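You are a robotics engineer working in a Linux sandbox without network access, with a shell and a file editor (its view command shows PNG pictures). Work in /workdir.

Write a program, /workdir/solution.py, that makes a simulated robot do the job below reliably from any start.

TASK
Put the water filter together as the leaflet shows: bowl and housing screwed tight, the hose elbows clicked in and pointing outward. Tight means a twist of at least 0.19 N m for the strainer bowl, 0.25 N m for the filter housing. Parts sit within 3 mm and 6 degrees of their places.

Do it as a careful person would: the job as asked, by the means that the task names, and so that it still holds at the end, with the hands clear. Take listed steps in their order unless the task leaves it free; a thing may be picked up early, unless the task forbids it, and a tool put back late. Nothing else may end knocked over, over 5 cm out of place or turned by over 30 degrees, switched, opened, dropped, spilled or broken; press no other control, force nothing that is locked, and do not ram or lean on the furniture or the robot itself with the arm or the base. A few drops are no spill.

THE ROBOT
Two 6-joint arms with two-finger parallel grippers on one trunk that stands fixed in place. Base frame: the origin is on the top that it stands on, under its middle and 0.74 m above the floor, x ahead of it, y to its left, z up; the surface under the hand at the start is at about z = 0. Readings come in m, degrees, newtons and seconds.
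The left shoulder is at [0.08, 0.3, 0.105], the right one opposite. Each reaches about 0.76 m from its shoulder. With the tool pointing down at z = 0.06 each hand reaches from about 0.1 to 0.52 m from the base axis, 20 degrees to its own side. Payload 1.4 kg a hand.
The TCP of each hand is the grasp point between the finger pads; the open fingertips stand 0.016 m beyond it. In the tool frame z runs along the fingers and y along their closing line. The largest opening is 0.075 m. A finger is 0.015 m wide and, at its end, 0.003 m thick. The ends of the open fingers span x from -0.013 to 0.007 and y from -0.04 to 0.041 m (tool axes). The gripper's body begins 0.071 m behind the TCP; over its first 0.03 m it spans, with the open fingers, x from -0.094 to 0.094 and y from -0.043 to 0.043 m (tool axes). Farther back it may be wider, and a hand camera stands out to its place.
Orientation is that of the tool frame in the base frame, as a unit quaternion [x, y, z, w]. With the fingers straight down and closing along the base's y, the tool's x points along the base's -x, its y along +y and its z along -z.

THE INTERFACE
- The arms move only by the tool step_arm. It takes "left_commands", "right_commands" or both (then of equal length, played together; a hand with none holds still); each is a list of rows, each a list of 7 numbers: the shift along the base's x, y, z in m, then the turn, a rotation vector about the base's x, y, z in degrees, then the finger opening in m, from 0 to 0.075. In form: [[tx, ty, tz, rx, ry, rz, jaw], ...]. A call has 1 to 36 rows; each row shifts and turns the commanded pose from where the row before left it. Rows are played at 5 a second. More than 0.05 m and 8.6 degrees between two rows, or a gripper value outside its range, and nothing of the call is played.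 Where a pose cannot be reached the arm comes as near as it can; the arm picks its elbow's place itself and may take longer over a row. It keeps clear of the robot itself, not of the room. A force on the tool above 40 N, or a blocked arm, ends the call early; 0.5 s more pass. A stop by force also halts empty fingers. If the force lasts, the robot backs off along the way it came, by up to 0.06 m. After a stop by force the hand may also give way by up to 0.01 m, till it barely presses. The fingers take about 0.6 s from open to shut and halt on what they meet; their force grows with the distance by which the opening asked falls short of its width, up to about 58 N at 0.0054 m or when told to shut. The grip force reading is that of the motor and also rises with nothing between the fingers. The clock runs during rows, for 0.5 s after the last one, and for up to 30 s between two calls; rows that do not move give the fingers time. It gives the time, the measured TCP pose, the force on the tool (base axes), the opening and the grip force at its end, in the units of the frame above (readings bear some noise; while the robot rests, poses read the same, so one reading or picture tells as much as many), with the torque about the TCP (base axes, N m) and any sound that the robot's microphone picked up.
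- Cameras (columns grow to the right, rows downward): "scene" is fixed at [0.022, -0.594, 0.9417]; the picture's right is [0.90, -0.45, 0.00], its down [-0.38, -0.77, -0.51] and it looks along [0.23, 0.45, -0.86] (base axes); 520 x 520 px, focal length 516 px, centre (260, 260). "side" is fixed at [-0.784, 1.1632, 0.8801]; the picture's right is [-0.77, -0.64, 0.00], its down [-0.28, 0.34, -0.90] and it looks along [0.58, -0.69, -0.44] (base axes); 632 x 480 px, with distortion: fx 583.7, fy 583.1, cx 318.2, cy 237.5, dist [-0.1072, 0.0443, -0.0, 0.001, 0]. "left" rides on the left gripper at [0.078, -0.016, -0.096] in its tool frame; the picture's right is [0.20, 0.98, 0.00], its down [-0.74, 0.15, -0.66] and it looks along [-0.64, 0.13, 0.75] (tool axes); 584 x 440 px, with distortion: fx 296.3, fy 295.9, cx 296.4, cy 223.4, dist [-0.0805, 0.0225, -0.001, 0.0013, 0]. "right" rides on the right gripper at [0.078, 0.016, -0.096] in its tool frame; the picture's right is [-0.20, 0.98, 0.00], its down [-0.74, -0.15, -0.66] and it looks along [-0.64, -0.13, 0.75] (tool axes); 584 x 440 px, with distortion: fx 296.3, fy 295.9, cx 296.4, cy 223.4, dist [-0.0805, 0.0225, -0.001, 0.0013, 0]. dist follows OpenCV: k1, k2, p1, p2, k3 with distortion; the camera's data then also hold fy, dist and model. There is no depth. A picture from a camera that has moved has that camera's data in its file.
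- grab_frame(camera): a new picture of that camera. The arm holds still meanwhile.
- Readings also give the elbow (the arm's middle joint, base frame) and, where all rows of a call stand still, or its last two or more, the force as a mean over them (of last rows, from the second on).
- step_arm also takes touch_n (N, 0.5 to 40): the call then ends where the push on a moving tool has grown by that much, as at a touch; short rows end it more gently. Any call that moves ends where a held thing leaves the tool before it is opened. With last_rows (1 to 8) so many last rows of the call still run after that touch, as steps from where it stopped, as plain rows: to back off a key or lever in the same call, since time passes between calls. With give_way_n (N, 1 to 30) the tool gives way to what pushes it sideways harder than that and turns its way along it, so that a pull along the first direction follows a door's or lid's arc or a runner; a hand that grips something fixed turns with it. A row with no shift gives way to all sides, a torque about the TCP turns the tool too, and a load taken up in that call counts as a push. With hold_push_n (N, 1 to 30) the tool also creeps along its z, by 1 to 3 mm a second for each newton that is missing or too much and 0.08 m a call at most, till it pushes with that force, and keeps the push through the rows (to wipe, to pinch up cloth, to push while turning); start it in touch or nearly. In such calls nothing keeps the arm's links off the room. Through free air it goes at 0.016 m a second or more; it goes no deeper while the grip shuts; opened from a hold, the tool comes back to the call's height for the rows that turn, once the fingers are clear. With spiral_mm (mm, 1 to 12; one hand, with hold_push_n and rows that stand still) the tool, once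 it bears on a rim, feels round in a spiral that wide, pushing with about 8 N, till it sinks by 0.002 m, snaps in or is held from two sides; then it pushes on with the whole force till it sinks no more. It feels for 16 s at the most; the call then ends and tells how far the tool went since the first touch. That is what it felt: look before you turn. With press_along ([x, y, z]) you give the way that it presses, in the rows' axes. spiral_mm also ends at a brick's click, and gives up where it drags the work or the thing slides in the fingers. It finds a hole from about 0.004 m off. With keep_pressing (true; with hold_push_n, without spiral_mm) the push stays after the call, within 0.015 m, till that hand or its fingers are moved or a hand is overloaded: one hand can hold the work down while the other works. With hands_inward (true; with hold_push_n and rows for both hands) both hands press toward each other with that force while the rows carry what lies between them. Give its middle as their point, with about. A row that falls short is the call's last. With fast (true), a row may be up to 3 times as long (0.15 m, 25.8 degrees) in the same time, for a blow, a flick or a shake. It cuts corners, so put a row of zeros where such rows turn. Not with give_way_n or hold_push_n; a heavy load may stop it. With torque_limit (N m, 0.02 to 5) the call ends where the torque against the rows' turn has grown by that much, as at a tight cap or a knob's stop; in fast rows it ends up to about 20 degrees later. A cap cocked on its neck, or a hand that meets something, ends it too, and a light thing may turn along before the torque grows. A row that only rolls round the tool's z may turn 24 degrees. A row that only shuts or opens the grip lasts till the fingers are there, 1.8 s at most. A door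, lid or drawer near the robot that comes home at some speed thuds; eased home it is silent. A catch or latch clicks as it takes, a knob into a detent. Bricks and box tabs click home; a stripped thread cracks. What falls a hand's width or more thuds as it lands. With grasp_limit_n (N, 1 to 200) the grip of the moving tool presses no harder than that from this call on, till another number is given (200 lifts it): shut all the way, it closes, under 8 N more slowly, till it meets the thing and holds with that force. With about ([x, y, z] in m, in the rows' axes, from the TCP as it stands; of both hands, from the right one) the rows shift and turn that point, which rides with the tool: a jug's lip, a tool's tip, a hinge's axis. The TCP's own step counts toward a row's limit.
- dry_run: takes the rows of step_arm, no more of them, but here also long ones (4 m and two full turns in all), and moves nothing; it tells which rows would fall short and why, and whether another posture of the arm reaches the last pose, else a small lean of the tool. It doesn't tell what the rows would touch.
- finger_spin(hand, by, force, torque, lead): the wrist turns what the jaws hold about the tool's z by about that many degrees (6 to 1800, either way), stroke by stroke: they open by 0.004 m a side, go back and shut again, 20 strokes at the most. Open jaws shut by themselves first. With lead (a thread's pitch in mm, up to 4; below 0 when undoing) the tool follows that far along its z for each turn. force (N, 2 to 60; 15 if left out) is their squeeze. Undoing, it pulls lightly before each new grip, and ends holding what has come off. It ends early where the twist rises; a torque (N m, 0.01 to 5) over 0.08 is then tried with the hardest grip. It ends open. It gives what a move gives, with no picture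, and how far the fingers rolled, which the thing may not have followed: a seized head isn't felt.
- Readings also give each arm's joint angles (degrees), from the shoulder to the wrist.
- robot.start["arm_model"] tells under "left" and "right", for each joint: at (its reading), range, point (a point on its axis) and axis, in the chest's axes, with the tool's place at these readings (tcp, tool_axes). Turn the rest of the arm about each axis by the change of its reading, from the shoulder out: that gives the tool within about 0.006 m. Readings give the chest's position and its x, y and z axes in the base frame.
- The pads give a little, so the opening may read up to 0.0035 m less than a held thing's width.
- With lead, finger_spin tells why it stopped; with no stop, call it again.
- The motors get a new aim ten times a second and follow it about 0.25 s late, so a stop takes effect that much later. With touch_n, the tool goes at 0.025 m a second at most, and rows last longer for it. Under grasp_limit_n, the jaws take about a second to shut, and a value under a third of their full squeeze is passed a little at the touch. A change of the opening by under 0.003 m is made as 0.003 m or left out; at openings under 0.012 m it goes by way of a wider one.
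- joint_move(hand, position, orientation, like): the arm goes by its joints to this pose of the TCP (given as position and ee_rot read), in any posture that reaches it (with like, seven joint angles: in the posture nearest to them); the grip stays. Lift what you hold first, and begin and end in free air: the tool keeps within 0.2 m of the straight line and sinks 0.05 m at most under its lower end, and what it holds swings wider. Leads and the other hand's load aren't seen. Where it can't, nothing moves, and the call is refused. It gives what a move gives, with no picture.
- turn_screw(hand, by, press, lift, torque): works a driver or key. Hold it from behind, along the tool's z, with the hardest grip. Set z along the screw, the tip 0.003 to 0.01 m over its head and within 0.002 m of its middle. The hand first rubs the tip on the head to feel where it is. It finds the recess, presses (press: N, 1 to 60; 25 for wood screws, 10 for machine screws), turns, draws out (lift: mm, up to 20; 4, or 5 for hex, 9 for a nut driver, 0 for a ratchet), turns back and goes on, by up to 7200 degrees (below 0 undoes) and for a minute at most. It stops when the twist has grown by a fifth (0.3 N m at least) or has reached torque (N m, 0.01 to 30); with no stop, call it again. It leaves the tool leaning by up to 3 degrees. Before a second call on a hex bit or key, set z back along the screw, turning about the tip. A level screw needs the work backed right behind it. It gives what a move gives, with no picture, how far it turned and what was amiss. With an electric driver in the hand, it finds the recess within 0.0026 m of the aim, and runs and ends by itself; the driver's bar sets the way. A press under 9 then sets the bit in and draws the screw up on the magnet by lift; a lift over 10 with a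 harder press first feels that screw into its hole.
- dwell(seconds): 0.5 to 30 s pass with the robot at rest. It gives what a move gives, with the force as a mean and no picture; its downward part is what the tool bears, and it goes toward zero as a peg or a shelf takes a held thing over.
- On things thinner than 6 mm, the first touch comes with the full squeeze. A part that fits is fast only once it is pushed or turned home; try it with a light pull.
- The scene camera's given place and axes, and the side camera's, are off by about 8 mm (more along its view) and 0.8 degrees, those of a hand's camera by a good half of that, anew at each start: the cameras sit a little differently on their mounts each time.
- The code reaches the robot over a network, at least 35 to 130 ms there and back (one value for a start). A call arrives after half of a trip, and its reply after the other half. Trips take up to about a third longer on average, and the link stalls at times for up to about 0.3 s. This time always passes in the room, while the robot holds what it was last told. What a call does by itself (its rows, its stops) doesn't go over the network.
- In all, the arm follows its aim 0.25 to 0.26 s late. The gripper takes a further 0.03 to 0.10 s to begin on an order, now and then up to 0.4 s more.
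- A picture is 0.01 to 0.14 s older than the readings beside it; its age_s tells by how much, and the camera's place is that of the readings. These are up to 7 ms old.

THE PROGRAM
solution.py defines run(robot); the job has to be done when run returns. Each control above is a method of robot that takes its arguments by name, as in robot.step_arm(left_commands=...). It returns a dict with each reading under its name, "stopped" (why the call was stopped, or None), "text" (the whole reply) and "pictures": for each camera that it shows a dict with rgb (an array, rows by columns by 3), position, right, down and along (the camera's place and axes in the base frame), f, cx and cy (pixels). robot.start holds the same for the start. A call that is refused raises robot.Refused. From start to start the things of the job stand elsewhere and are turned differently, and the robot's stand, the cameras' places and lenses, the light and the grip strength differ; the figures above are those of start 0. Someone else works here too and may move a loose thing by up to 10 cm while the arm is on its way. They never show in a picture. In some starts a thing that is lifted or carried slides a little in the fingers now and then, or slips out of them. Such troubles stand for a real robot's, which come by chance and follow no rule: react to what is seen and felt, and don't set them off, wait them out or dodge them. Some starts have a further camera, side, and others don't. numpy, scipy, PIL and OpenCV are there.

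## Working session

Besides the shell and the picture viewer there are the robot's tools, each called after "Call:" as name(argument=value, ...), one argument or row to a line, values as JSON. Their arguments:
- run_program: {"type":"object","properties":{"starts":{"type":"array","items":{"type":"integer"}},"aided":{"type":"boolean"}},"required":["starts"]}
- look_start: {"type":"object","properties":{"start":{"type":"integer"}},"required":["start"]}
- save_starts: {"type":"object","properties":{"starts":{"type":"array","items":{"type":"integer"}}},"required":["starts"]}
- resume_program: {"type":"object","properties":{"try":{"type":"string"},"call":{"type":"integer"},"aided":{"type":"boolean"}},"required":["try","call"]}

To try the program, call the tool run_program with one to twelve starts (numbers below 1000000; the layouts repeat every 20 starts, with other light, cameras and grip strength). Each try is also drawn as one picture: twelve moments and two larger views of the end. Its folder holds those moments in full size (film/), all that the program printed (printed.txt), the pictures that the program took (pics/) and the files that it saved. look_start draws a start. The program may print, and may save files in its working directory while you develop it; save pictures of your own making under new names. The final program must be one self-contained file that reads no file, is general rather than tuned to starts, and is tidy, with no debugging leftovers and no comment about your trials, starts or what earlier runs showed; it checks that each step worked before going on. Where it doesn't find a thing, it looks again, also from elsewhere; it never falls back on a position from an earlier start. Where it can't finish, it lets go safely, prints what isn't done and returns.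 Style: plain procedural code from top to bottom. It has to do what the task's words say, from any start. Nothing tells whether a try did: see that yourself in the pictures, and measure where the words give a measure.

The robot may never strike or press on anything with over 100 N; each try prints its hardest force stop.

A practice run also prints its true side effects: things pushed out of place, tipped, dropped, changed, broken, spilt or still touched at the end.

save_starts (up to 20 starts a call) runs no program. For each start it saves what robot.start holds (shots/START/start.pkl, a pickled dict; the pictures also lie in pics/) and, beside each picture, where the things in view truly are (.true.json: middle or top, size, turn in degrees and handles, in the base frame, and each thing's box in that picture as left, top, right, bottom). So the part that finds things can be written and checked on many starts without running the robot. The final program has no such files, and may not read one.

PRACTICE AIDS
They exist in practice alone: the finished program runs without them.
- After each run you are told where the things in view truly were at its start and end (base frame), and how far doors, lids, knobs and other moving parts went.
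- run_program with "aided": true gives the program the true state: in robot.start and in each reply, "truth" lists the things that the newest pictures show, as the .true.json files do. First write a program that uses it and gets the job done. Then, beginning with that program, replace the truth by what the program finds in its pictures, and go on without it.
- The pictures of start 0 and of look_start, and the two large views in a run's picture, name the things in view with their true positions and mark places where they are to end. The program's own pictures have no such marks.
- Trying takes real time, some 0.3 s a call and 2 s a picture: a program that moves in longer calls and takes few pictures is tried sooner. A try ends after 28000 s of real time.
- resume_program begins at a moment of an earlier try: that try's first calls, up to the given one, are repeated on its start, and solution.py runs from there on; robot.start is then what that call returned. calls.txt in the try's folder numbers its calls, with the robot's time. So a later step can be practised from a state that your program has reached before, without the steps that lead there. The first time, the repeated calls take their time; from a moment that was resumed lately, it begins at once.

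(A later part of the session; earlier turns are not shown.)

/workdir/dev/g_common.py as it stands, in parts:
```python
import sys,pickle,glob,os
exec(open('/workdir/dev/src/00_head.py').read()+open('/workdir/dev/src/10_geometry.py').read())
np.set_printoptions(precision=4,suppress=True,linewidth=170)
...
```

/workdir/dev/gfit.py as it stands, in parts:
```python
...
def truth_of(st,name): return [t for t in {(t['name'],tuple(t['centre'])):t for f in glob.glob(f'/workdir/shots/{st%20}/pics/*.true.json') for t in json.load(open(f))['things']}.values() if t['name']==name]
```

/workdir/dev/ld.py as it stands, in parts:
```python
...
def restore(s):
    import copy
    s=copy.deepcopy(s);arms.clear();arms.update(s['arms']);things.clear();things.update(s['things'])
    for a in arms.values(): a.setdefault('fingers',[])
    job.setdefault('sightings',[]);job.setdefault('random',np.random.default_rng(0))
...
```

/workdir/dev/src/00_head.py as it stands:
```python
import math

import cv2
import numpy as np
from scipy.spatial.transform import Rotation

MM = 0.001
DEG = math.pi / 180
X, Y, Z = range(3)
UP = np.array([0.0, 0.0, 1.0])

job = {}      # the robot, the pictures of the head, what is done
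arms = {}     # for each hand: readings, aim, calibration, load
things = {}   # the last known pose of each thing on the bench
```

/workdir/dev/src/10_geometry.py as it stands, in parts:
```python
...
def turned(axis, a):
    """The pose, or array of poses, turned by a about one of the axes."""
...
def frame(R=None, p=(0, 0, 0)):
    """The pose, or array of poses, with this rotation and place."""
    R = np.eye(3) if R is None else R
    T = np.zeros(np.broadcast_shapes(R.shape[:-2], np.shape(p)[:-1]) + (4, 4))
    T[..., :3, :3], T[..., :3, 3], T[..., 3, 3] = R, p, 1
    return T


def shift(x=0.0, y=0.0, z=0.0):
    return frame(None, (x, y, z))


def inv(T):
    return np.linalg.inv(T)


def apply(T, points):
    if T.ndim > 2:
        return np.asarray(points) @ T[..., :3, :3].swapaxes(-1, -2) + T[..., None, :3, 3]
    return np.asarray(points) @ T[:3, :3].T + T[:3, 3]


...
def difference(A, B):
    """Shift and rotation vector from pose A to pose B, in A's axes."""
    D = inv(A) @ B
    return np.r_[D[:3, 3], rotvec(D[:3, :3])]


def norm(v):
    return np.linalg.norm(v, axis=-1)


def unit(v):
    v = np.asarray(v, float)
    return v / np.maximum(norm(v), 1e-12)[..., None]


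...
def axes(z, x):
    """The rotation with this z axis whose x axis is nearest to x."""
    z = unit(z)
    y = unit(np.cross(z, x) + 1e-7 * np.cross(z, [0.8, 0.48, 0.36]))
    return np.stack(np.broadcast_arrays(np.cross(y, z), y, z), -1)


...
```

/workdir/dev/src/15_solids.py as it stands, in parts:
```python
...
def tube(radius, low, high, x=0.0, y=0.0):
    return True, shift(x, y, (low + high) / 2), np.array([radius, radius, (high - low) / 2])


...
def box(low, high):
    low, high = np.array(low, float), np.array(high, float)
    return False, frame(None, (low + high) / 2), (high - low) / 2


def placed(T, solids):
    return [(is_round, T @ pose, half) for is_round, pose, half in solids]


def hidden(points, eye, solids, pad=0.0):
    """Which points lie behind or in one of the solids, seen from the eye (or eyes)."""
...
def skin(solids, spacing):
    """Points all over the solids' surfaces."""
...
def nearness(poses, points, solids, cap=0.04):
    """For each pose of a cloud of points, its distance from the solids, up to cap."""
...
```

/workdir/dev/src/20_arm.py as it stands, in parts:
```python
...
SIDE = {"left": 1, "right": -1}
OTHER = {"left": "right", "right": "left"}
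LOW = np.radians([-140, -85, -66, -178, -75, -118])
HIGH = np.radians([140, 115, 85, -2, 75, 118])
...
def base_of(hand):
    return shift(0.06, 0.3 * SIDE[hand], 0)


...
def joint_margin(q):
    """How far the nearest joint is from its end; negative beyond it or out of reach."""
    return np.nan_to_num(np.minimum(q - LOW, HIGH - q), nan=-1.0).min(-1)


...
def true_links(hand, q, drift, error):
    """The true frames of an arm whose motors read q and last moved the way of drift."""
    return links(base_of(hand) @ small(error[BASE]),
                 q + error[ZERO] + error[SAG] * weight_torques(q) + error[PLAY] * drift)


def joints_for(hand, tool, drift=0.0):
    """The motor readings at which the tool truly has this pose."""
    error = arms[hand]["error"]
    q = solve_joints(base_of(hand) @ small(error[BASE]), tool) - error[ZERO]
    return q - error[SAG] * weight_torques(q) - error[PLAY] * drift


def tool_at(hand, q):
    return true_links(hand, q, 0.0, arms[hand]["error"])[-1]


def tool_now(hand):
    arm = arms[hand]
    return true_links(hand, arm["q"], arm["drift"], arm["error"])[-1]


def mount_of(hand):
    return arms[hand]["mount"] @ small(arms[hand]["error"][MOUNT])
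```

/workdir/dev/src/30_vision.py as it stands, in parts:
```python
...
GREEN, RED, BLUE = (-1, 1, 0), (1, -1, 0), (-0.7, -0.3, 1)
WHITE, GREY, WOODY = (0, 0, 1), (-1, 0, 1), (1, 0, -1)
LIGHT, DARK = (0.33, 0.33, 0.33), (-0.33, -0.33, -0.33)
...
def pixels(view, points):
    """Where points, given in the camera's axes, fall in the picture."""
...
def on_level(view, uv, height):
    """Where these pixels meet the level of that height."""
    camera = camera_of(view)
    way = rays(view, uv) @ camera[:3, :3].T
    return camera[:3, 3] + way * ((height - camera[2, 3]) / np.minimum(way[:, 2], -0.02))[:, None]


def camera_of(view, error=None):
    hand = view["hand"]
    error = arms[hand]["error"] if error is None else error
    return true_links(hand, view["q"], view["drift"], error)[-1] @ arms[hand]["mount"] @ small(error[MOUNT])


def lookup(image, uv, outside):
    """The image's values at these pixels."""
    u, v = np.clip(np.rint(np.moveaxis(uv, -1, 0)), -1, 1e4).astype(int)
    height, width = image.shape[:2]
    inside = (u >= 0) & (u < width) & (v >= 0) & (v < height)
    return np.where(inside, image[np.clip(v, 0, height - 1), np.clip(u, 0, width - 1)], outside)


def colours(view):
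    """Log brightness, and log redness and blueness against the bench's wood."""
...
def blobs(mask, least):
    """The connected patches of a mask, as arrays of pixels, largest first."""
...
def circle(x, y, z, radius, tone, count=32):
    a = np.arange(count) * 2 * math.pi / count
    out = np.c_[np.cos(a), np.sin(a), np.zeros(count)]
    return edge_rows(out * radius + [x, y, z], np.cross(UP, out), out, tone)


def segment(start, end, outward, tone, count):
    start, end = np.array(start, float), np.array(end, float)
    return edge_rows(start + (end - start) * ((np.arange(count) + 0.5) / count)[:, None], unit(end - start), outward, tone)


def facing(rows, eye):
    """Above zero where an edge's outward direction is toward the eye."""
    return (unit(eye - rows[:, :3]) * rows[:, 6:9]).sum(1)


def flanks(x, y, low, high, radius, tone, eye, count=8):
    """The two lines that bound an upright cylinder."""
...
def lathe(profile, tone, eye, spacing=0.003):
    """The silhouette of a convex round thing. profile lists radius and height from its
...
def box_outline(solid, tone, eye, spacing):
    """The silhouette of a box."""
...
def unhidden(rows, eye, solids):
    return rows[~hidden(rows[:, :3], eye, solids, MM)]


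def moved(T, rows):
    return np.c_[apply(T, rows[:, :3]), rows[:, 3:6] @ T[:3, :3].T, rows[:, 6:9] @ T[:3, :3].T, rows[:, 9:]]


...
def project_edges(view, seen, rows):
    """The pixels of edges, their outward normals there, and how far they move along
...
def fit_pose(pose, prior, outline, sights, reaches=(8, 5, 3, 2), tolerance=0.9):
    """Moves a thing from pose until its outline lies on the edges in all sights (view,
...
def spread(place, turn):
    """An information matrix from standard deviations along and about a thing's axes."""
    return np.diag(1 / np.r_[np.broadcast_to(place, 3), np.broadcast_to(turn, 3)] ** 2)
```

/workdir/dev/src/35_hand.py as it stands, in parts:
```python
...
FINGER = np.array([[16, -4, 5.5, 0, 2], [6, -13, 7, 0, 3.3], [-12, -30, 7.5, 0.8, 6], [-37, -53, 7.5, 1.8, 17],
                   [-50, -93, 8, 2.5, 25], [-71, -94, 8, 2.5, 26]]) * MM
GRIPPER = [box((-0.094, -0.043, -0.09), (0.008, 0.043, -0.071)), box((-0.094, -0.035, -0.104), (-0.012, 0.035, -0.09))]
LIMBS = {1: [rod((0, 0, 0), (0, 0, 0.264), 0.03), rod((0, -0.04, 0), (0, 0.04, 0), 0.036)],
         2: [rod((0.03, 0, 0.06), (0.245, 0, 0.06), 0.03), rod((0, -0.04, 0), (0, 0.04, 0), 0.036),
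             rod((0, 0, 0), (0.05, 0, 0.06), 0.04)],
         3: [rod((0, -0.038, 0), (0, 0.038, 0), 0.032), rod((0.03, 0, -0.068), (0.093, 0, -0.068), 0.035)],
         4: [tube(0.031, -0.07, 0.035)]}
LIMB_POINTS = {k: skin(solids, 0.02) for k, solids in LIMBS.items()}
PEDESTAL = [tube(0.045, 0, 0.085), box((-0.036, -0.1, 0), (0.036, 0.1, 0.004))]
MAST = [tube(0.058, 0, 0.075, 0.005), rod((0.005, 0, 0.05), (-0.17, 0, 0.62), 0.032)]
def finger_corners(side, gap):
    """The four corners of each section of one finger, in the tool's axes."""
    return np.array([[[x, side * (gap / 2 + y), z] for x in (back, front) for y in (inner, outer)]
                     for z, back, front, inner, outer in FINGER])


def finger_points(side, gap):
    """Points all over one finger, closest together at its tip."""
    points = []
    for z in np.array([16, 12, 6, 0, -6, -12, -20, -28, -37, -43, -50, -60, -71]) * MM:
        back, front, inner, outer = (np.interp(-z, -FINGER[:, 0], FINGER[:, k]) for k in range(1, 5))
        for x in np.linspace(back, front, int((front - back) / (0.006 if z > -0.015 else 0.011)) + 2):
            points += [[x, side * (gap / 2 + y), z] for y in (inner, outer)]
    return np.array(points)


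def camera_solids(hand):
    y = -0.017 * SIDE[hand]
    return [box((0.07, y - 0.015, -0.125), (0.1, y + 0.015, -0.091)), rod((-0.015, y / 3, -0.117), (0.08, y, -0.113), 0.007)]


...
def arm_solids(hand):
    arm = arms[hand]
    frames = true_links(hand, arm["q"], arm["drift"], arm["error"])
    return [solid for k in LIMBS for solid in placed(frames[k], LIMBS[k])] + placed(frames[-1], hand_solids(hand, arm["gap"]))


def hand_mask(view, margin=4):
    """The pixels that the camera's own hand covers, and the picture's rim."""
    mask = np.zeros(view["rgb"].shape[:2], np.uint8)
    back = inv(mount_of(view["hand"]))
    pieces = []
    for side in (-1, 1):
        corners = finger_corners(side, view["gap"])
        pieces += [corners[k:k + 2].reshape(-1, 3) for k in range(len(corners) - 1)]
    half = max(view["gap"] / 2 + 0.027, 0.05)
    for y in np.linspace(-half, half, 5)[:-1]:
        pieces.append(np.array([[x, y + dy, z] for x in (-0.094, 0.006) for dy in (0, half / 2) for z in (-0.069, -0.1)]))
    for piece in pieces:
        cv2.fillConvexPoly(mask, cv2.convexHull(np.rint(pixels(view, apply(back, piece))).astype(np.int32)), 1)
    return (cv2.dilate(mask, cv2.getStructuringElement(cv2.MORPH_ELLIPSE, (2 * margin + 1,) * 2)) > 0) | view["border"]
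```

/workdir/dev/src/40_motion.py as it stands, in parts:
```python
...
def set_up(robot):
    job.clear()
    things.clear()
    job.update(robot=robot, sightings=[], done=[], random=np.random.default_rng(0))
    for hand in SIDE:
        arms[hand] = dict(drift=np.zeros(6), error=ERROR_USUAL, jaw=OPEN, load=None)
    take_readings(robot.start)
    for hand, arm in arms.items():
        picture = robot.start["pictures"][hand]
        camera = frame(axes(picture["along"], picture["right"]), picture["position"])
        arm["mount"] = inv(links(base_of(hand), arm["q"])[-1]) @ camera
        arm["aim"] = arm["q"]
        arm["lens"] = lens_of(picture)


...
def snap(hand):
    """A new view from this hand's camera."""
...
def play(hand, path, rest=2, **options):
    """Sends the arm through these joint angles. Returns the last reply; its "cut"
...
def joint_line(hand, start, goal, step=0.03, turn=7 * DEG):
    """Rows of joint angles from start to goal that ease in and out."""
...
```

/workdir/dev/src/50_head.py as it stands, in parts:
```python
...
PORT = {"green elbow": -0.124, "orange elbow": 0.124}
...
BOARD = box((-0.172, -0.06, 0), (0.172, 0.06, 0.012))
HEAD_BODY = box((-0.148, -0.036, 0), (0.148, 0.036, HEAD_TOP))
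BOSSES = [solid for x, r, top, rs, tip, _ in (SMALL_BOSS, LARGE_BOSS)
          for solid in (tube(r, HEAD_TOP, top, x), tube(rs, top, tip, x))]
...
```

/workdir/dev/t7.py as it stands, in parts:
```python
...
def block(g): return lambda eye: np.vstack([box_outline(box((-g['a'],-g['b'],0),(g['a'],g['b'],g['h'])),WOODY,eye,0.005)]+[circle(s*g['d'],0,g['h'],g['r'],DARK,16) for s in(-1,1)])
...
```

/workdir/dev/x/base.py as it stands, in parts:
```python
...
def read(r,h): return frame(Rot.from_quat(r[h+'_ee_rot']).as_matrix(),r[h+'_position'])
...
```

View /tmp/a.png

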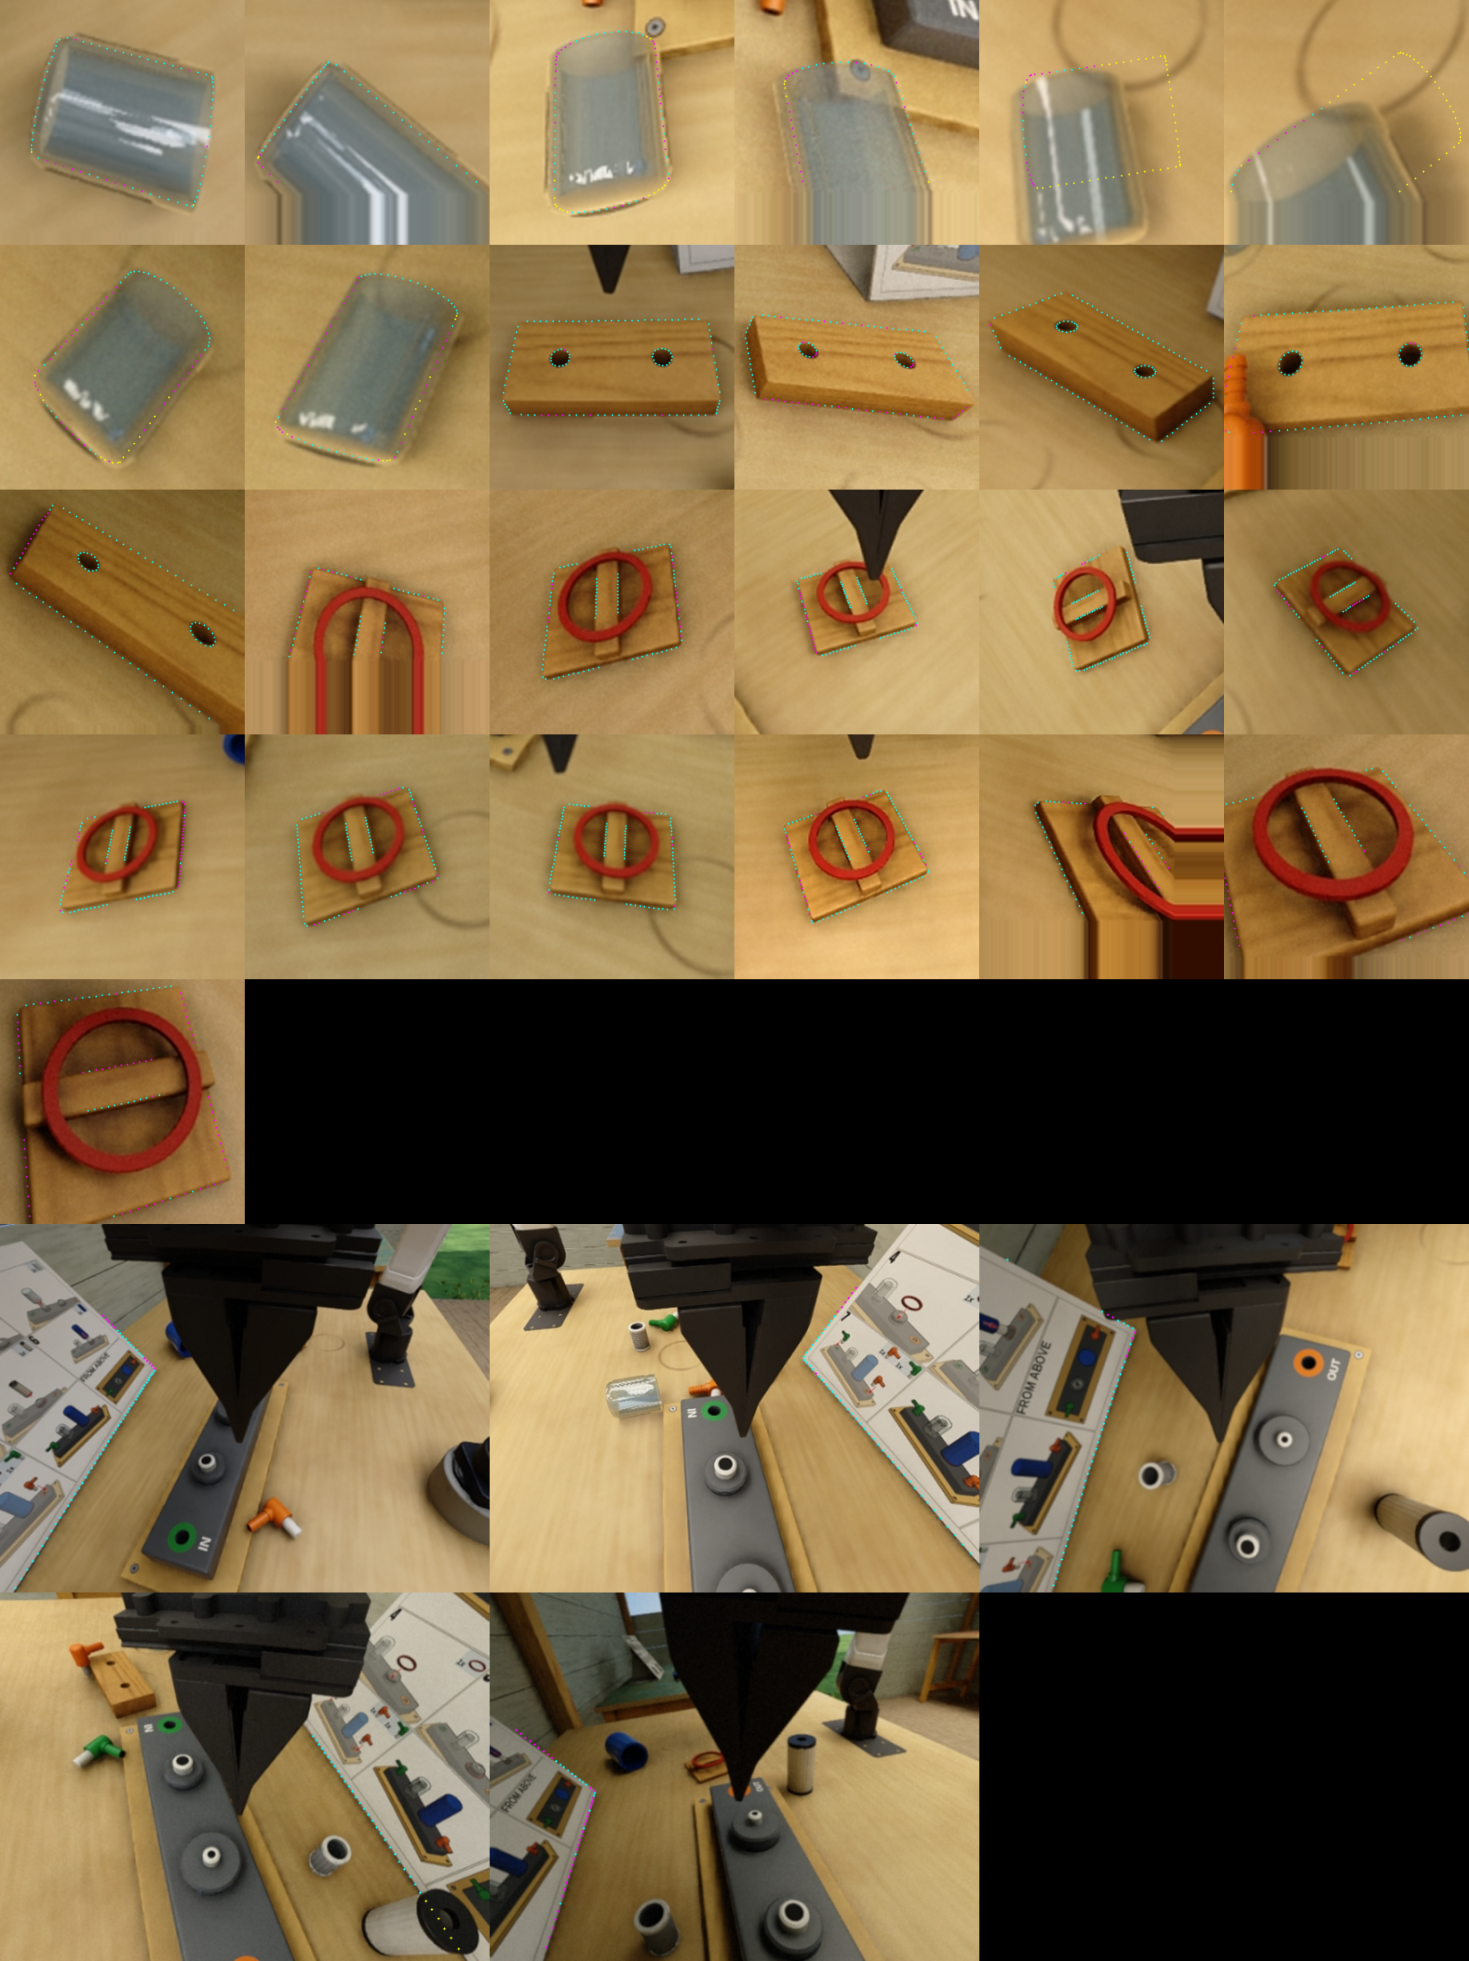

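```bash
cd /workdir/dev; python3 - <<'E'
exec(open('/workdir/dev/gfit.py').read())
for st in range(20):
    print(st,[(t['centre'],t['tilt']) for t in truth_of(st,'hose elbow') if t['tilt']!=90 or t['centre'][2]>0.009],[t['centre'][:2] for t in truth_of(st,'elbow block')] if st==8 else '',[(t['name'],t['tilt'],t['centre'][2]) for n,z in (('strainer bowl',.024),('filter housing',.029),('gauze strainer',.02),('filter cartridge',.04),('seal ring',.02)) for t in truth_of(st,n) if abs(t['centre'][2]-z)>.0015],[(t['centre'][:2],t['yaw']) for t in truth_of(st,'filter leaflet')])
E
cat > src/55_parts.py <<'E'
# ---------------------------------------------------------------- the parts and what else is on the bench
# A part's frame lies in the end that goes down, with z along its axis; an elbow's spout points along x.

GAUZE, BOWL, RING, CARTRIDGE, HOUSING = "gauze strainer", "strainer bowl", "seal ring", "filter cartridge", "filter housing"
ELBOWS = tuple(PORT)
BLOCK, REST, LEAFLET = "elbow block", "seal rest", "leaflet"
PARTS = (GAUZE, BOWL, RING, CARTRIDGE, HOUSING) + ELBOWS
SIZE = {GAUZE: (0.013, 0.04), BOWL: (0.024, 0.058), RING: (0.0285, 0.004), CARTRIDGE: (0.019, 0.08), HOUSING: (0.0285, 0.098)}
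STEM, SPOUT = 0.019, shift(z=0.0364) @ turned(Y, 90 * DEG)
ELBOW = [tube(0.0102, STEM, 0.047), tube(0.006, 0, STEM)] + placed(SPOUT, [tube(0.0056, 0, 0.0377)])
FACE = turned(X, -26.4 * DEG)
SOLIDS = {name: [tube(radius, 0, height)] for name, (radius, height) in SIZE.items()} | dict.fromkeys(ELBOWS, ELBOW) | {
    "head": [BOARD, HEAD_BODY] + BOSSES,
    BLOCK: [box((-0.07, -0.03, 0), (0.07, 0.03, 0.026))],
    REST: [box((-0.04, -0.035, 0), (0.04, 0.035, 0.008)), box((-0.007, -0.035, 0), (0.007, 0.035, 0.018))],
    LEAFLET: placed(FACE, [box((-0.21, 0, 0), (0.21, 0.06, 0.3))]) + [box((-0.21, 0.07, 0), (0.21, 0.2, 0.14))]}
MIDDLE = {name: solids[0][1][:3, 3] for name, solids in SOLIDS.items()} | dict.fromkeys(ELBOWS, np.array([0.007, 0, 0.029]))
MIDDLE[LEAFLET] = np.zeros(3)


def capped_outline(name, cap, body, bore, cap_tone, body_tone, eye):
    """A round part with a cap of another colour on each end."""
    radius, height = SIZE[name]
    rows = [unhidden(lathe([(radius, z), (radius, z + cap)], cap_tone, eye, 0.002), eye,
                     [tube(body - 0.0015, cap + MM, height - cap - MM), tube(radius, height - cap - z, height - z)])
            for z in (0, height - cap)]
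    rows.append(unhidden(flanks(0, 0, cap + MM, height - cap - MM, body, body_tone, eye, 12), eye,
                         [tube(radius - MM, z, z + cap - MM) for z in (0, height - cap + MM)]))
    if bore and abs(unit(eye - MIDDLE[name])[2]) > 0.35:
        rows.append(circle(0, 0, height * (eye[2] > height / 2), bore, DARK, 24))
    return np.vstack(rows)


def elbow_outline(tone, eye):
    body, stem, spout = ELBOW
    barbs = lathe([(-0.0053, 0.014), (0.0053, 0.0347), (0.0047, 0.0377)], tone, apply(inv(SPOUT), eye), 0.002)
    return np.vstack([
        unhidden(lathe([(0.0101, STEM), (0.0101, 0.045), (0.0083, 0.0468)], tone, eye, 0.002), eye, [stem, spout]),
        unhidden(lathe([(0.0046, 0), (0.006, 0.0014), (-0.006, STEM)], WHITE, eye, 0.002), eye, [body, spout]),
        unhidden(moved(SPOUT, barbs), eye, [body, stem])])


def outline_of(name):
    """The function that gives a thing's outline as seen from an eye in its own frame."""
    def outline(eye):
        if name in ELBOWS:
            return elbow_outline(GREEN if name == ELBOWS[0] else RED, eye)
        if name == GAUZE:
            return capped_outline(name, 0.003, 0.0123, 0.0092, WHITE, GREY, eye)
        if name == CARTRIDGE:
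            return capped_outline(name, 0.005, 0.0182, 0, DARK, WHITE, eye)
        if name == BOWL:
            return lathe([(0.0213, 0.0007), (0.0213, 0.0573)], GREY, eye)
        if name == HOUSING:
            rows = lathe([(0.0285, 0), (0.0285, 0.0938), (0.0245, 0.098)], BLUE, eye)
            return np.vstack([rows, circle(0, 0, 0, 0.0235, DARK)]) if unit(eye)[2] < -0.25 else rows
        if name == RING:
            bore = np.vstack([circle(0, 0, z, 0.0234, GREEN, 48) for z in (0, 0.004)])
            bore[:, 6:9] *= -1
            bore[:, 9:] *= -1
            return np.vstack([lathe([(0.0285, 0), (0.0285, 0.004)], RED, eye),
                              bore[(facing(bore, eye) < 0) == ((bore[:, 2] > 0.002) == (eye[2] > 0.002))]])
        if name == BLOCK:
            return np.vstack([box_outline(SOLIDS[name][0], WOODY, eye, 0.005)]
                             + [circle(x, 0, 0.026, 0.0066, DARK, 16) for x in (-0.035, 0.035)])
        if name == REST:
            return np.vstack([unhidden(box_outline(SOLIDS[name][0], WOODY, eye, 0.003), eye, SOLIDS[name][1:])]
                             + [segment((x, -0.015, 0.018), (x, 0.015, 0.018), (np.sign(x), 0, 0), LIGHT, 14)
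                                for x in (-0.0067, 0.0067)])
        return moved(FACE, np.vstack([segment((-0.21, 0, 0), (0.21, 0, 0), -UP, GREY, 50)]
                                     + [segment((x, 0, 0), (x, 0, 0.12), (np.sign(x), 0, 0), WHITE, 16) for x in (-0.21, 0.21)]))
    return outline


def ways_to_rest(name):
    """The poses in which a thing can stay on the bench, about its middle, each with
    the range of turns in which it looks different."""
    if name in ELBOWS:
        lying = [shift(z=0.0092) @ turned(Y, 7.5 * DEG) @ turned(X, a * DEG) @ shift(*-MIDDLE[name]) for a in (-90, 90)]
        return [(pose, 360) for pose in lying + [shift(-MIDDLE[name][0])]]
    if name in SIZE and name != RING:
        radius, height = SIZE[name]
        lying = shift(z=radius) @ turned(Y, 90 * DEG) @ shift(z=-height / 2)
        if name == HOUSING:
            return [(lying, 360), (shift(), 1), (shift(z=height) @ turned(X, math.pi), 1)]
        return [(lying, 180), (shift(), 1)]
    return {RING: [(shift(z=0.018), 1), (shift(), 1)], LEAFLET: [(turned(Z, -150 * DEG), 120)]}.get(name, [(shift(), 180)])


def colour_mask(name, view):
    """The pixels that have the thing's colour."""
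    light, red, blue = colours(view)
    if name == ELBOWS[0]:
        return (red < -0.5) & (blue < 0.6)
    if name == ELBOWS[1]:
        return (red > 0.36) & (red + 0.8 * blue < 0.75)
    if name == RING:
        return (red > 0.45) & (red + 0.8 * blue > 0.7)
    if name == HOUSING:
        return blue > 0.85
    if name in (BLOCK, REST):
        return (red > 0.06) & (red < 0.36) & (blue < -0.12)
    if name == LEAFLET:
        return (blue > 0.25) & (blue < 0.8) & (light > -0.45)
    return (blue > 0.18) & (blue < 0.8) & (red > -0.55) & (red < 0.05)


def world_spread(name, pose, place, turn):
    """An information matrix from standard deviations of a thing's middle and turn in the bench's axes."""
    R = pose[:3, :3]
    J = np.block([[R, R @ np.cross(np.eye(3), MIDDLE[name]).T], [np.zeros((3, 3)), R]])
    return J.T @ spread(place, turn) @ J


def middle_of(name):
    return apply(things[name], MIDDLE[name])


E
cat > src/58_space.py <<'E'
# ---------------------------------------------------------------- moving without bumping

BENCH = box((-0.5, -1.5, -0.5), (1.5, 1.5, 0))
ROOM_TO_SPARE = 0.015
TRAVEL_HEIGHT = 0.09
PARKED = np.radians([30, -20, 12, -8, 0, 0])
JOINT_REACH = np.array([0.35, 0.35, 0.3, 0.22, 0.16, 0.11])


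def solids_of(without=()):
    """The solids of all known things, held ones too."""
    for hand, arm in arms.items():
        if arm["load"]:
            things[arm["load"]] = tool_now(hand) @ arm["in hand"]
    return [solid for name, pose in things.items() if name not in without for solid in placed(pose, SOLIDS[name])]


def fixed_solids():
    return MAST + [solid for hand in arms for solid in placed(base_of(hand), PEDESTAL)]


def obstacles(hand, without=()):
    """All that this arm must keep clear of, with room for what has not been found yet."""
    solids = [BENCH] + fixed_solids() + arm_solids(OTHER[hand]) + solids_of((*without, arms[hand]["load"]))
    if LEAFLET not in things:
        solids += placed(shift(0.43) @ turned(Z, -90 * DEG) @ FACE, [box((-0.45, 0, -0.1), (0.45, 0.4, 0.3))])
    if job["unknown"]:
        solids.append(box((0.1, -0.7, 0), (0.8, 0.7, job["unknown"])))
    return solids


def clearance(hand, q, gap, solids, load=None, cap=0.02):
    """For each row of joint angles, how far the arm, the hand and the points of its
    load stay from the solids and from the upper arm."""
    frames = true_links(hand, q, 0.0, arms[hand]["error"])
    tool = frames[-1]
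    groups = [(tool, finger_points(side, gap), 0.0) for side in (-1, 1)]
    groups += [(tool, GRIPPER_POINTS, 0.003), (tool, skin(camera_solids(hand), 0.015), 0.006), (frames[4], LIMB_POINTS[4], 0.005)]
    groups += [] if load is None else [(tool, load, 0.0)]
    own = [nearness(inv(frames[1]) @ poses, points, LIMBS[1], cap + pad) - pad for poses, points, pad in groups]
    groups += [(frames[k], LIMB_POINTS[k], 0.008) for k in (2, 3)] + [(frames[1], UPPER_ARM_POINTS, 0.008)]
    return np.min(own + [nearness(poses, points, solids, cap + pad) - pad for poses, points, pad in groups], 0)


def load_points(hand):
    arm = arms[hand]
    return skin(placed(arm["in hand"], SOLIDS[arm["load"]]), 0.012) if arm["load"] else None


def route(hand, goal):
    """Joint angles to pass on a clear way to the goal, the goal last; None if there is no
    way. Away from its ends the way keeps its distance and stays above the loose parts."""
    arm, random = arms[hand], job["random"]
    solids, load, gap = obstacles(hand), load_points(hand), max(arm["gap"], arm["jaw"])
    hanging = np.vstack([finger_corners(side, gap).reshape(-1, 3) for side in (-1, 1)] + [skin(camera_solids(hand), 1)]
                        + ([] if load is None else [load]))

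    def room(q):
        return np.c_[clearance(hand, q, gap, solids, load), apply(tool_at(hand, q), hanging)[..., 2].min(1)]

    ends = np.array([arm["aim"], goal])
    at_ends = room(ends)

    def clear(q):
        away = norm((q[:, None] - ends) * JOINT_REACH)[..., None]
        needed = np.minimum((at_ends + np.maximum(away - 0.01, 0) * [0.1, 0.35]).min(1), [ROOM_TO_SPARE, TRAVEL_HEIGHT])
        return np.all(room(q) > needed - [0.001, 0.006], 1)

    def leg_is_clear(a, b):
        return clear(np.linspace(a, b, int(norm((b - a) * JOINT_REACH) / 0.008) + 3)).all()

    if leg_is_clear(*ends):
        return [goal]
    for count in (60, 200):
        tools = tool_at(hand, ends)
        raised = joints_for(hand, np.array([shift(*(UP * up - back * T[:3, 2])) @ T for T in tools
                                            for up in (0, 0.03, 0.06, 0.1) for back in (0, 0.03, 0.06) if up + back]))
        mixed = ends[0] + (ends[1] - ends[0]) * np.clip(random.uniform(-0.3, 1.3, (count, 1)), 0, 1)
        mixed[:, 1:] += (PARKED[1:] - mixed[:, 1:]) * random.uniform(0, 1, (count, 1)) * (random.random((count, 5)) < 0.8)
        nodes = np.vstack([raised, np.clip(mixed + random.normal(0, count / 1200, (count, 6)), LOW + 0.06, HIGH - 0.06)])
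        nodes = nodes[joint_margin(nodes) > 2 * DEG]
        nodes = np.vstack([ends, nodes[clear(nodes)]])
        cost = norm((nodes[:, None] - nodes) * JOINT_REACH) + 0.04
        cost[0, 1] = cost[1, 0] = np.inf
        checked = set()
        for _ in range(2 * count):
            before = dijkstra(cost, indices=0, return_predecessors=True)[1]
            if before[1] < 0:
                break
            way = [1]
            while way[0] != 0:
                way.insert(0, before[way[0]])
            for a, b in zip(way, way[1:]):
                if (a, b) not in checked and not leg_is_clear(nodes[a], nodes[b]):
                    cost[a, b] = cost[b, a] = np.inf
                    break
                checked.add((a, b))
            else:
                return list(nodes[way[1:]])
    return None


def go(hand, goal):
    """Takes the arm to these joint angles by a clear way. Tells whether it got there."""
    arm = arms[hand]
    stops = route(hand, goal)
    if stops is None:
        return False
    path = [q for a, b in zip([arm["aim"]] + stops, stops) for q in joint_line(hand, a, b)]
    return not play(hand, path, rest=3)["cut"]


def park(hand):
    s = SIDE[hand]
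    goal = PARKED * [s, 1, 1, 1, s, s]
    return abs(arms[hand]["aim"] - goal).max() < 2 * DEG or go(hand, goal)


E
python3 - <<'E'
s=open('/workdir/dev/src/35_hand.py').read()
s=s.replace("PEDESTAL =","UPPER_ARM_POINTS = LIMB_POINTS[1][LIMB_POINTS[1][:, 2] > 0.08]\nGRIPPER_POINTS = skin(GRIPPER, 0.015)\nPEDESTAL =")
s=s.replace('''def finger_points(side, gap):
    """Points all over one finger, closest together at its tip."""
    points = []
    for z in np.array([16, 12, 6, 0, -6, -12, -20, -28, -37, -43, -50, -60, -71]) * MM:
        back, front, inner, outer = (np.interp(-z, -FINGER[:, 0], FINGER[:, k]) for k in range(1, 5))
        for x in np.linspace(back, front, int((front - back) / (0.006 if z > -0.015 else 0.011)) + 2):
            points += [[x, side * (gap / 2 + y), z] for y in (inner, outer)]
    return np.array(points)
''','''def finger_skin():
    """Points all over a shut finger, closest together at its tip."""
    points = []
    for z in np.array([16, 12, 6, 0, -6, -12, -20, -28, -37, -43, -50, -60, -71]) * MM:
        back, front, inner, outer = (np.interp(-z, -FINGER[:, 0], FINGER[:, k]) for k in range(1, 5))
        for x in np.linspace(back, front, int((front - back) / (0.006 if z > -0.015 else 0.011)) + 2):
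            points += [[x, y, z] for y in (inner, outer)]
    return np.array(points)


FINGER_POINTS = finger_skin()


def finger_points(side, gap):
    return (FINGER_POINTS + [0, gap / 2, 0]) * [1, side, 1]
''')
open('/workdir/dev/src/35_hand.py','w').write(s)
s=open('/workdir/dev/src/00_head.py').read().replace("from scipy.spatial","from scipy.sparse.csgraph import dijkstra\nfrom scipy.spatial");open('/workdir/dev/src/00_head.py','w').write(s)
s=open('/workdir/dev/src/40_motion.py').read().replace("done=[], ","done=[], unknown=0.1, ");open('/workdir/dev/src/40_motion.py','w').write(s)
E
```

```text
0 [([0.219, 0.08, 0.014], 90)]  [] [([0.591, 0.039], -82.0)]
1 []  [] [([0.662, 0.006], -94.0)]
2 [([0.345, -0.021, 0.013], 107)]  [] [([0.64, -0.145], -79.0)]
3 []  [] [([0.653, 0.294], -86.0)]
4 []  [] [([0.619, -0.156], -88.0)]
5 []  [] [([0.535, -0.066], -95.0)]
6 []  [] [([0.651, 0.055], -88.0)]
7 []  [] [([0.615, -0.043], -88.0)]
8 [([0.266, 0.175, 0.013], 90), ([0.26, 0.373, 0.031], 3)] [[0.297, 0.325]] [] [([0.639, -0.009], -91.0)]
9 []  [] [([0.613, 0.104], -86.0)]
10 []  [] [([0.623, 0.012], -91.0)]
11 []  [] [([0.618, -0.201], -89.0)]
12 []  [] [([0.648, -0.035], -84.0)]
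13 []  [] [([0.661, -0.046], -87.0)]
14 [([0.415, 0.271, 0.014], 90)]  [] [([0.679, 0.12], -91.0)]
15 []  [] [([0.671, 0.123], -91.0)]
16 [([0.268, 0.141, 0.013], 90)]  [] [([0.591, -0.012], -90.0)]
17 []  [] [([0.579, 0.025], -92.0)]
18 [([0.435, 0.072, 0.012], 101)]  [] [([0.646, 0.151], -86.0)]
19 [([0.278, 0.033, 0.013], 105)]  [] [([0.584, -0.23], -93.0)]
```

```bash
cd /workdir/dev; cat > src/60_look.py <<'E'
# ---------------------------------------------------------------- choosing where to look from

CELLS = np.array([[x, y, 0.02] for x in np.arange(0.07, 0.68, 0.03) for y in np.arange(-0.6, 0.61, 0.03)])


def in_sight(view, cameras, points, reach):
    """Which points fall in the free field of a camera at each of these poses."""
    local = apply(inv(cameras), points)
    return (local[..., 2] > 0.06) & (norm(local) < reach) & ~lookup(view["mask"], pixels(view, local), True)


def screens_for(hand, without=()):
    """The solids that may stand between this hand's camera and something else."""
    return solids_of(without) + fixed_solids() + arm_solids(OTHER[hand])


def view_options(hand, points, weights, aims, distances, slopes, bonus, without):
    """Clear places for this hand's camera, as (merit, hand, joint angles), best first."""
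    arm, random, count = arms[hand], job["random"], 4000
    slope, around = np.radians(random.uniform(*slopes, count)), random.uniform(-math.pi, math.pi, count)
    way = np.c_[np.cos(slope) * np.cos(around), np.cos(slope) * np.sin(around), -np.sin(slope)]
    ray = np.c_[random.uniform(-0.45, 0.45, count), random.uniform(-0.5, -0.2, count), np.ones(count)]
    distance = random.uniform(*distances, count)
    cameras = (frame(axes(way, UP), aims[random.integers(len(aims), size=count)] - way * distance[:, None])
               @ turned(Z, random.uniform(-math.pi, math.pi, count)) @ inv(frame(axes(ray, (1, 0, 0)))))
    q = joints_for(hand, cameras @ inv(mount_of(hand)))
    keep = np.flatnonzero(joint_margin(q) > 3 * DEG)[:700]
    solids = obstacles(hand)
    keep = keep[clearance(hand, q[keep], 0.0, solids) > ROOM_TO_SPARE]
    q, cameras, eyes = q[keep], cameras[keep], cameras[keep, :3, 3]
    view = dict(arm["lens"], hand=hand, gap=0.0)
    view["mask"] = hand_mask(view, 14)
    seen = in_sight(view, cameras, points, distances[1] + 0.1)
    merit = bonus(hand, q, eyes) - 0.5 * (distance[keep] - distances[0]) - 0.1 * norm((q - arm["aim"]) * JOINT_REACH)
    best = np.argsort(-(seen @ weights + merit))[:60]
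    shares = (seen[best] & ~hidden(points, eyes[best, None], screens_for(hand, without), 2 * MM)) @ weights
    return [(share + merit[k], hand, q[k]) for share, k in zip(shares, best) if share > 0]


def look_at(hands, points, distances, slopes=(35, 80), weights=None, aims=None, bonus=None, without=()):
    """Takes one of the cameras to where it sees most of the points, with distances and slopes
    of its line of sight in these ranges. Returns the view, or None."""
    weights = np.full(len(points), 1 / len(points)) if weights is None else weights
    aims = points.mean(0)[None] if aims is None else aims
    options = [option for hand in hands for option in
               view_options(hand, points, weights, aims, distances, slopes, bonus or (lambda *_: 0.0), without)]
    for _, hand, q in sorted(options, key=lambda option: -option[0])[:4]:
        arms[hand]["jaw"] = 0.0
        if go(hand, q):
            return snap(hand)
    return None


def from_another_side(target, views, worth=0.6):
    """A bonus for eyes that look at the target across the lines of sight of these views."""
    def bonus(hand, q, eyes):
        sines = [norm(np.cross(unit(eyes - target), unit(camera_of(view)[:3, 3] - target))) for view in views]
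        return worth * np.min(sines, 0) if views else 0.0
    return bonus


def free_hands():
    return [hand for hand, arm in arms.items() if not arm["load"]]


def look_further(unseen):
    """A view of as much as may be of the bench's cells that still have weight; these then lose it."""
    if unseen.sum() < 1e-6:
        return None
    aims = CELLS[job["random"].choice(len(CELLS), 200, p=unseen / unseen.sum())]
    view = look_at(free_hands(), CELLS, (0.22, 0.32), (40, 85), unseen / min(unseen.sum(), 150 * unseen.max()), aims)
    if view is not None:
        view["cells"] = in_sight(dict(view, mask=hand_mask(view, 20)), camera_of(view), CELLS, 0.42)
        view["cells"] &= ~hidden(CELLS, camera_of(view)[:3, 3], screens_for(view["hand"]))
        unseen[view["cells"]] = 0
    return view


# ---------------------------------------------------------------- finding things

def extent_of(name):
    return 0.45 if name == LEAFLET else 2 * max(max(half) for _, _, half in SOLIDS[name]) + 0.01 * (name in ELBOWS)


def sight_of(view, name):
    """A view with what fit_pose needs to look for this thing in it."""
    without = (name, REST) if name == RING else (name,)
    screens = screens_for(view["hand"], without + (RING,) * (name == REST))
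    return view, camera_of(view), screens + placed(things.get(RING, shift(z=-1)), [tube(0.0285, 0, 0.004)]) * 0, 1.5


def seeds_of(name, view):
    """Places on the bench where patches of the thing's colour lie that no known thing explains."""
    uv = np.argwhere((colour_mask(name, view) & ~view["mask"])[::3, ::3])[:, ::-1] * 3
    if len(uv) < 4:
        return []
    eye, height = camera_of(view)[:3, 3], 0.0 if name == LEAFLET else min(extent_of(name) / 3, 0.025)
    places = on_level(view, uv, height)
    keep = (abs(places[:, :2] - [0.37, 0]) < [0.36, 0.66]).all(1) & (norm(places - eye) < 0.5)
    others = [other for other in things if other == name or other in (BLOCK, REST, RING) and name != BLOCK]
    screens = [solid for solid in screens_for(view["hand"], others + ["head"] * (name in ELBOWS + (RING, HOUSING)))]
    keep[keep] = ~hidden(places[keep], eye, screens, 3 * MM)
    mask = np.zeros(view["mask"][::3, ::3].shape, bool)
    mask[uv[keep, 1] // 3, uv[keep, 0] // 3] = True
    seeds = []
    for patch in blobs(mask, 4)[:5]:
        places = on_level(view, 3 * patch, height)
        nearest = places[np.argmin(norm(places - eye))]
        seed = nearest if name == LEAFLET else np.median(places, 0)
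        area = len(patch) * (3 * norm(seed - eye) / view["f"]) ** 2
        if area > 0.05 * extent_of(name) ** 2 * (0.3 if name == LEAFLET else 1):
            seeds.append((len(patch), seed))
    return seeds


def spot(name, view, seed, count=3):
    """The resting poses about the seed whose outlines match the picture best, with their scores."""
    camera, outline, extent = camera_of(view), outline_of(name), extent_of(name)
    back, step = inv(camera), min(extent / 14, 0.012)
    grid = np.arange(-0.6 * extent, 0.601 * extent, step)
    shifts = np.array([[x, y, 0] for x in grid for y in grid])
    coarse = step * view["f"] / norm(seed - camera[:3, 3])
    logs = cv2.GaussianBlur(np.log(view["rgb"].astype(np.float32) + 12), (0, 0), 0.3 * coarse + 0.3)
    logs[view["mask"]] = np.nan
    found = []
    for rest, turns in ways_to_rest(name):
        for turn in np.radians(np.arange(0, turns, 4 if name == LEAFLET else 10)):
            pose = shift(seed[0], seed[1]) @ turned(Z, turn) @ rest
            rows = outline(apply(inv(pose), camera[:3, 3]))
            rows = rows[::len(rows) // 70 + 1]
            across = project_edges(view, back @ pose, rows)[1] * (0.45 * coarse + 0.5)
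            uv = pixels(view, apply(back @ pose, rows[:, :3]) + (shifts @ back[:3, :3].T)[:, None])
            contrast = np.nan_to_num(((lookup(logs, uv - across, np.nan) - lookup(logs, uv + across, np.nan)) * rows[:, 9:]).sum(-1))
            scores = (contrast / (abs(contrast) + 0.15)).mean(1)
            found.append((scores.max(), shift(*shifts[scores.argmax()]) @ pose))
    best = []
    for score, pose in sorted(found, key=lambda x: -x[0]):
        if all(norm(difference(pose, other)[3:]) > 35 * DEG or name == RING for _, other in best):
            best.append((score, pose))
    return best[:count]


def best_views(name, place, views, count=3):
    """The views that show this place best."""
    radius = 0.1 if name == LEAFLET else extent_of(name) / 2
    points = place + radius * np.array([[0, 0, 0], [1, 0, 0], [-1, 0, 0], [0, 1, 0], [0, -1, 0], [0, 0, 0.5]])
    merits = []
    for view in views:
        camera = camera_of(view)
        seen = in_sight(view, camera, points, 0.5)
        if seen.sum() > 2:
            seen &= ~hidden(points + 0.01 * UP, camera[:3, 3], screens_for(view["hand"], (name, RING, REST)))
        merits.append(seen.mean() - 1.5 * norm(place - camera[:3, 3]) if seen.sum() > 2 else -9)
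    return [views[k] for k in np.argsort(merits)[::-1][:count] if merits[k] > -9]


def fit_thing(name, pose, views, reaches=(12, 8, 5, 3, 2)):
    """Fits a thing that rests about at pose to the views. Returns the share of edges that fit, and the pose."""
    tilt = 12 * DEG if name in ELBOWS else 3 * DEG if name in PARTS and name != BOWL else 0.3 * DEG
    rise = 6 * MM if name in PARTS and name != BOWL else 0.5 * MM
    prior = world_spread(name, pose, (0.01, 0.01, rise), (tilt, tilt, 12 * DEG))
    if name in SIZE:
        prior[5, 5] += 1e6
    pose, _, share, count = fit_pose(pose, prior, outline_of(name), [sight_of(view, name) for view in views], reaches,
                                     2.0 if name in (BOWL, LEAFLET) else 1.1)
    return share * min(count / 60, 1), pose


def coloured_share(name, pose, views):
    """How much of what the thing would cover in the views has its colour."""
    points = apply(pose, skin(SOLIDS[name][:1], extent_of(name) / 10))
    shares = [lookup(colour_mask(name, view), uv[~lookup(view["mask"], uv, True)], False)
              for view in views for uv in [pixels(view, apply(inv(camera_of(view)), points))]]
    return np.concatenate(shares + [[0]]).mean()


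def find_in(name, fresh, views):
    """The best match for a thing that shows in the fresh views, checked in all views:
    the share of edges that fit, the pose, and how many views see it."""
    places = []
    for _, seed in sorted((seed for view in fresh for seed in seeds_of(name, view)), key=lambda seed: -seed[0]):
        if all(norm(seed - place) > 0.5 * extent_of(name) for place in places):
            places.append(seed)
    best = (0.0, None, 0)
    for place in places[:6]:
        near = best_views(name, place, views, 2)
        for score, pose in sorted((x for view in near for x in spot(name, view, place)), key=lambda x: -x[0])[:5]:
            checks = best_views(name, apply(pose, MIDDLE[name]), views) if score > 0.12 else []
            if checks:
                share, pose = fit_thing(name, pose, checks)
                if share > best[0] and coloured_share(name, pose, checks) > 0.3:
                    best = (share, pose, len(checks))
    return best


E
python3 - <<'E'
s=open('/workdir/dev/src/60_look.py').read()
a=s.index('    without = (name, REST) if name');b=s.index('def seeds_of')
s=s[:a]+'''    without = (RING, REST) if name in (RING, REST) else (name,)
    return view, camera_of(view), screens_for(view["hand"], without), 1.5


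'''+s[b:]
s=s.replace('''    others = [other for other in things if other == name or other in (BLOCK, REST, RING) and name != BLOCK]
    screens = [solid for solid in screens_for(view["hand"], others + ["head"] * (name in ELBOWS + (RING, HOUSING)))]
''','''    unlike = ("head", BLOCK, REST) if name in ELBOWS + (RING, HOUSING) else (RING,) if name == REST else ()
    screens = screens_for(view["hand"], (name, *unlike))
''')
open('/workdir/dev/src/60_look.py','w').write(s)
s=open('/workdir/dev/src/30_vision.py').read()
s=s.replace("    return np.where(inside, image[np.clip(v, 0, height - 1), np.clip(u, 0, width - 1)], outside)","    values = image[np.clip(v, 0, height - 1), np.clip(u, 0, width - 1)]\n    values[~inside] = beyond\n    return values").replace("def lookup(image, uv, outside)","def lookup(image, uv, beyond)")
open('/workdir/dev/src/30_vision.py','w').write(s)
s=open('/workdir/dev/src/50_head.py').read().replace("lookup(mask, middle, True)","lookup(mask, middle[None], True)[0]");open('/workdir/dev/src/50_head.py','w').write(s)
s=open('/workdir/dev/src/35_hand.py').read().replace('np.zeros(view["rgb"].shape[:2], np.uint8)','np.zeros(view["border"].shape, np.uint8)');open('/workdir/dev/src/35_hand.py','w').write(s)
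E
cat >> gfit.py <<'E'
TN={GAUZE:GAUZE,BOWL:BOWL,RING:RING,CARTRIDGE:CARTRIDGE,HOUSING:HOUSING,ELBOWS[0]:'hose elbow',ELBOWS[1]:'hose elbow',BLOCK:BLOCK,REST:REST,LEAFLET:'filter leaflet'}
def off_truth(st,name,pose):
    c=apply(pose,{LEAFLET:[0,.096,.133],REST:[0,0,.009],**dict.fromkeys(ELBOWS,[.0135,0,.0235])}.get(name,MIDDLE[name]))
    return min((c-t['centre'] for t in truth_of(st,TN[name])),key=norm,default=np.zeros(3))
E
cat > t8.py <<'E'
exec(open('/workdir/dev/gfit.py').read())
import time
C=pickle.load(open('cal007.pkl','rb'))
for st in (0,2,3,8,12):
    D,V=load(f'007_start{st}');restore(C[st]);V=[v for v in V if v['gap']<0.003];L=[]
    for v in V: v['mask']=hand_mask(v)
    for h in SIDE: arms[h].update(q=np.radians([60*SIDE[h],-40,20,-5,0,0]),load=None)
    for name in (LEAFLET,HOUSING,RING,REST,BLOCK)+ELBOWS+(CARTRIDGE,GAUZE,BOWL):
        t=time.time();sh,pose,n=find_in(name,V,V)
        if pose is not None and sh>0.4: things[name]=pose
        L.append(f"{name[-7:]} {sh:.2f}/{n} {np.rint(off_truth(st,name,pose)*1000).astype(int) if pose is not None else None} {time.time()-t:.0f}s")
    print(st,' | '.join(L))
E
python3 t8.py
```

```text
0 leaflet 0.99/3 [2 7 0] 2s | housing 0.91/3 [-2  5 -2] 1s | al ring 0.00/0 None 0s | al rest 0.89/3 [-3  3  0] 2s | w block 0.99/3 [-3  5  0] 2s | n elbow 0.97/3 [-3  7  1] 1s | e elbow 0.92/3 [-3  5  0] 3s | rtridge 0.92/3 [-2  3 -2] 2s | trainer 0.95/3 [-3  4 -1] 2s | er bowl 0.94/3 [-4  3  0] 2s
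2 leaflet 1.00/3 [ 1 -4  0] 3s | housing 0.99/3 [-9 -2 -1] 1s | al ring 0.00/0 None 0s | al rest 0.57/3 [ 63 608   0] 2s | w block 0.98/3 [-2 -1  0] 2s | n elbow 0.99/3 [-2  0  1] 3s | e elbow 0.98/3 [-4 -1  0] 5s | rtridge 0.39/3 [453 350  -6] 3s | trainer 0.46/3 [ 322 -401  -10] 3s | er bowl 0.74/3 [-4  1  0] 3s
3 leaflet 0.99/3 [-10  11   0] 3s | housing 0.99/3 [-9  8 -3] 1s | al ring 0.00/0 None 0s | al rest 0.60/3 [ 45 568   0] 3s | w block 0.97/3 [-18   9   0] 3s | n elbow 0.92/3 [-16  10   0] 3s | e elbow 0.96/3 [-18   6   0] 4s | rtridge 0.79/3 [360  16 -21] 3s | trainer 0.07/3 [-415 -712  -10] 2s | er bowl 0.27/2 [-216 -959    5] 3s
8 leaflet 0.88/3 [  7 159   0] 3s | housing 0.98/3 [13  9 -3] 1s | al ring 0.00/0 None 0s | al rest 0.93/3 [7 5 0] 3s | w block 0.93/3 [-7  6  0] 3s | n elbow 0.95/3 [-3  5 -1] 3s | e elbow 0.89/3 [-6  6 -3] 4s | rtridge 0.86/3 [ 5 11 -1] 4s | trainer 0.57/3 [ 100 -168  -10] 4s | er bowl 0.90/3 [-9  7  0] 3s
12 leaflet 0.97/3 [-2 61  0] 3s | housing 0.91/3 [16 10 -6] 1s | al ring 0.94/3 [6 4 0] 1s | al rest 0.61/3 [ 50 601  -1] 3s | w block 1.00/3 [-8  6  0] 3s | n elbow 0.95/3 [-5 -1  0] 3s | e elbow 0.94/3 [-9  9  0] 3s | rtridge 0.89/3 [ 4  1 -1] 4s | trainer 0.55/3 [132 -85  -9] 4s | er bowl 0.84/3 [-7  3  0] 3s
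```

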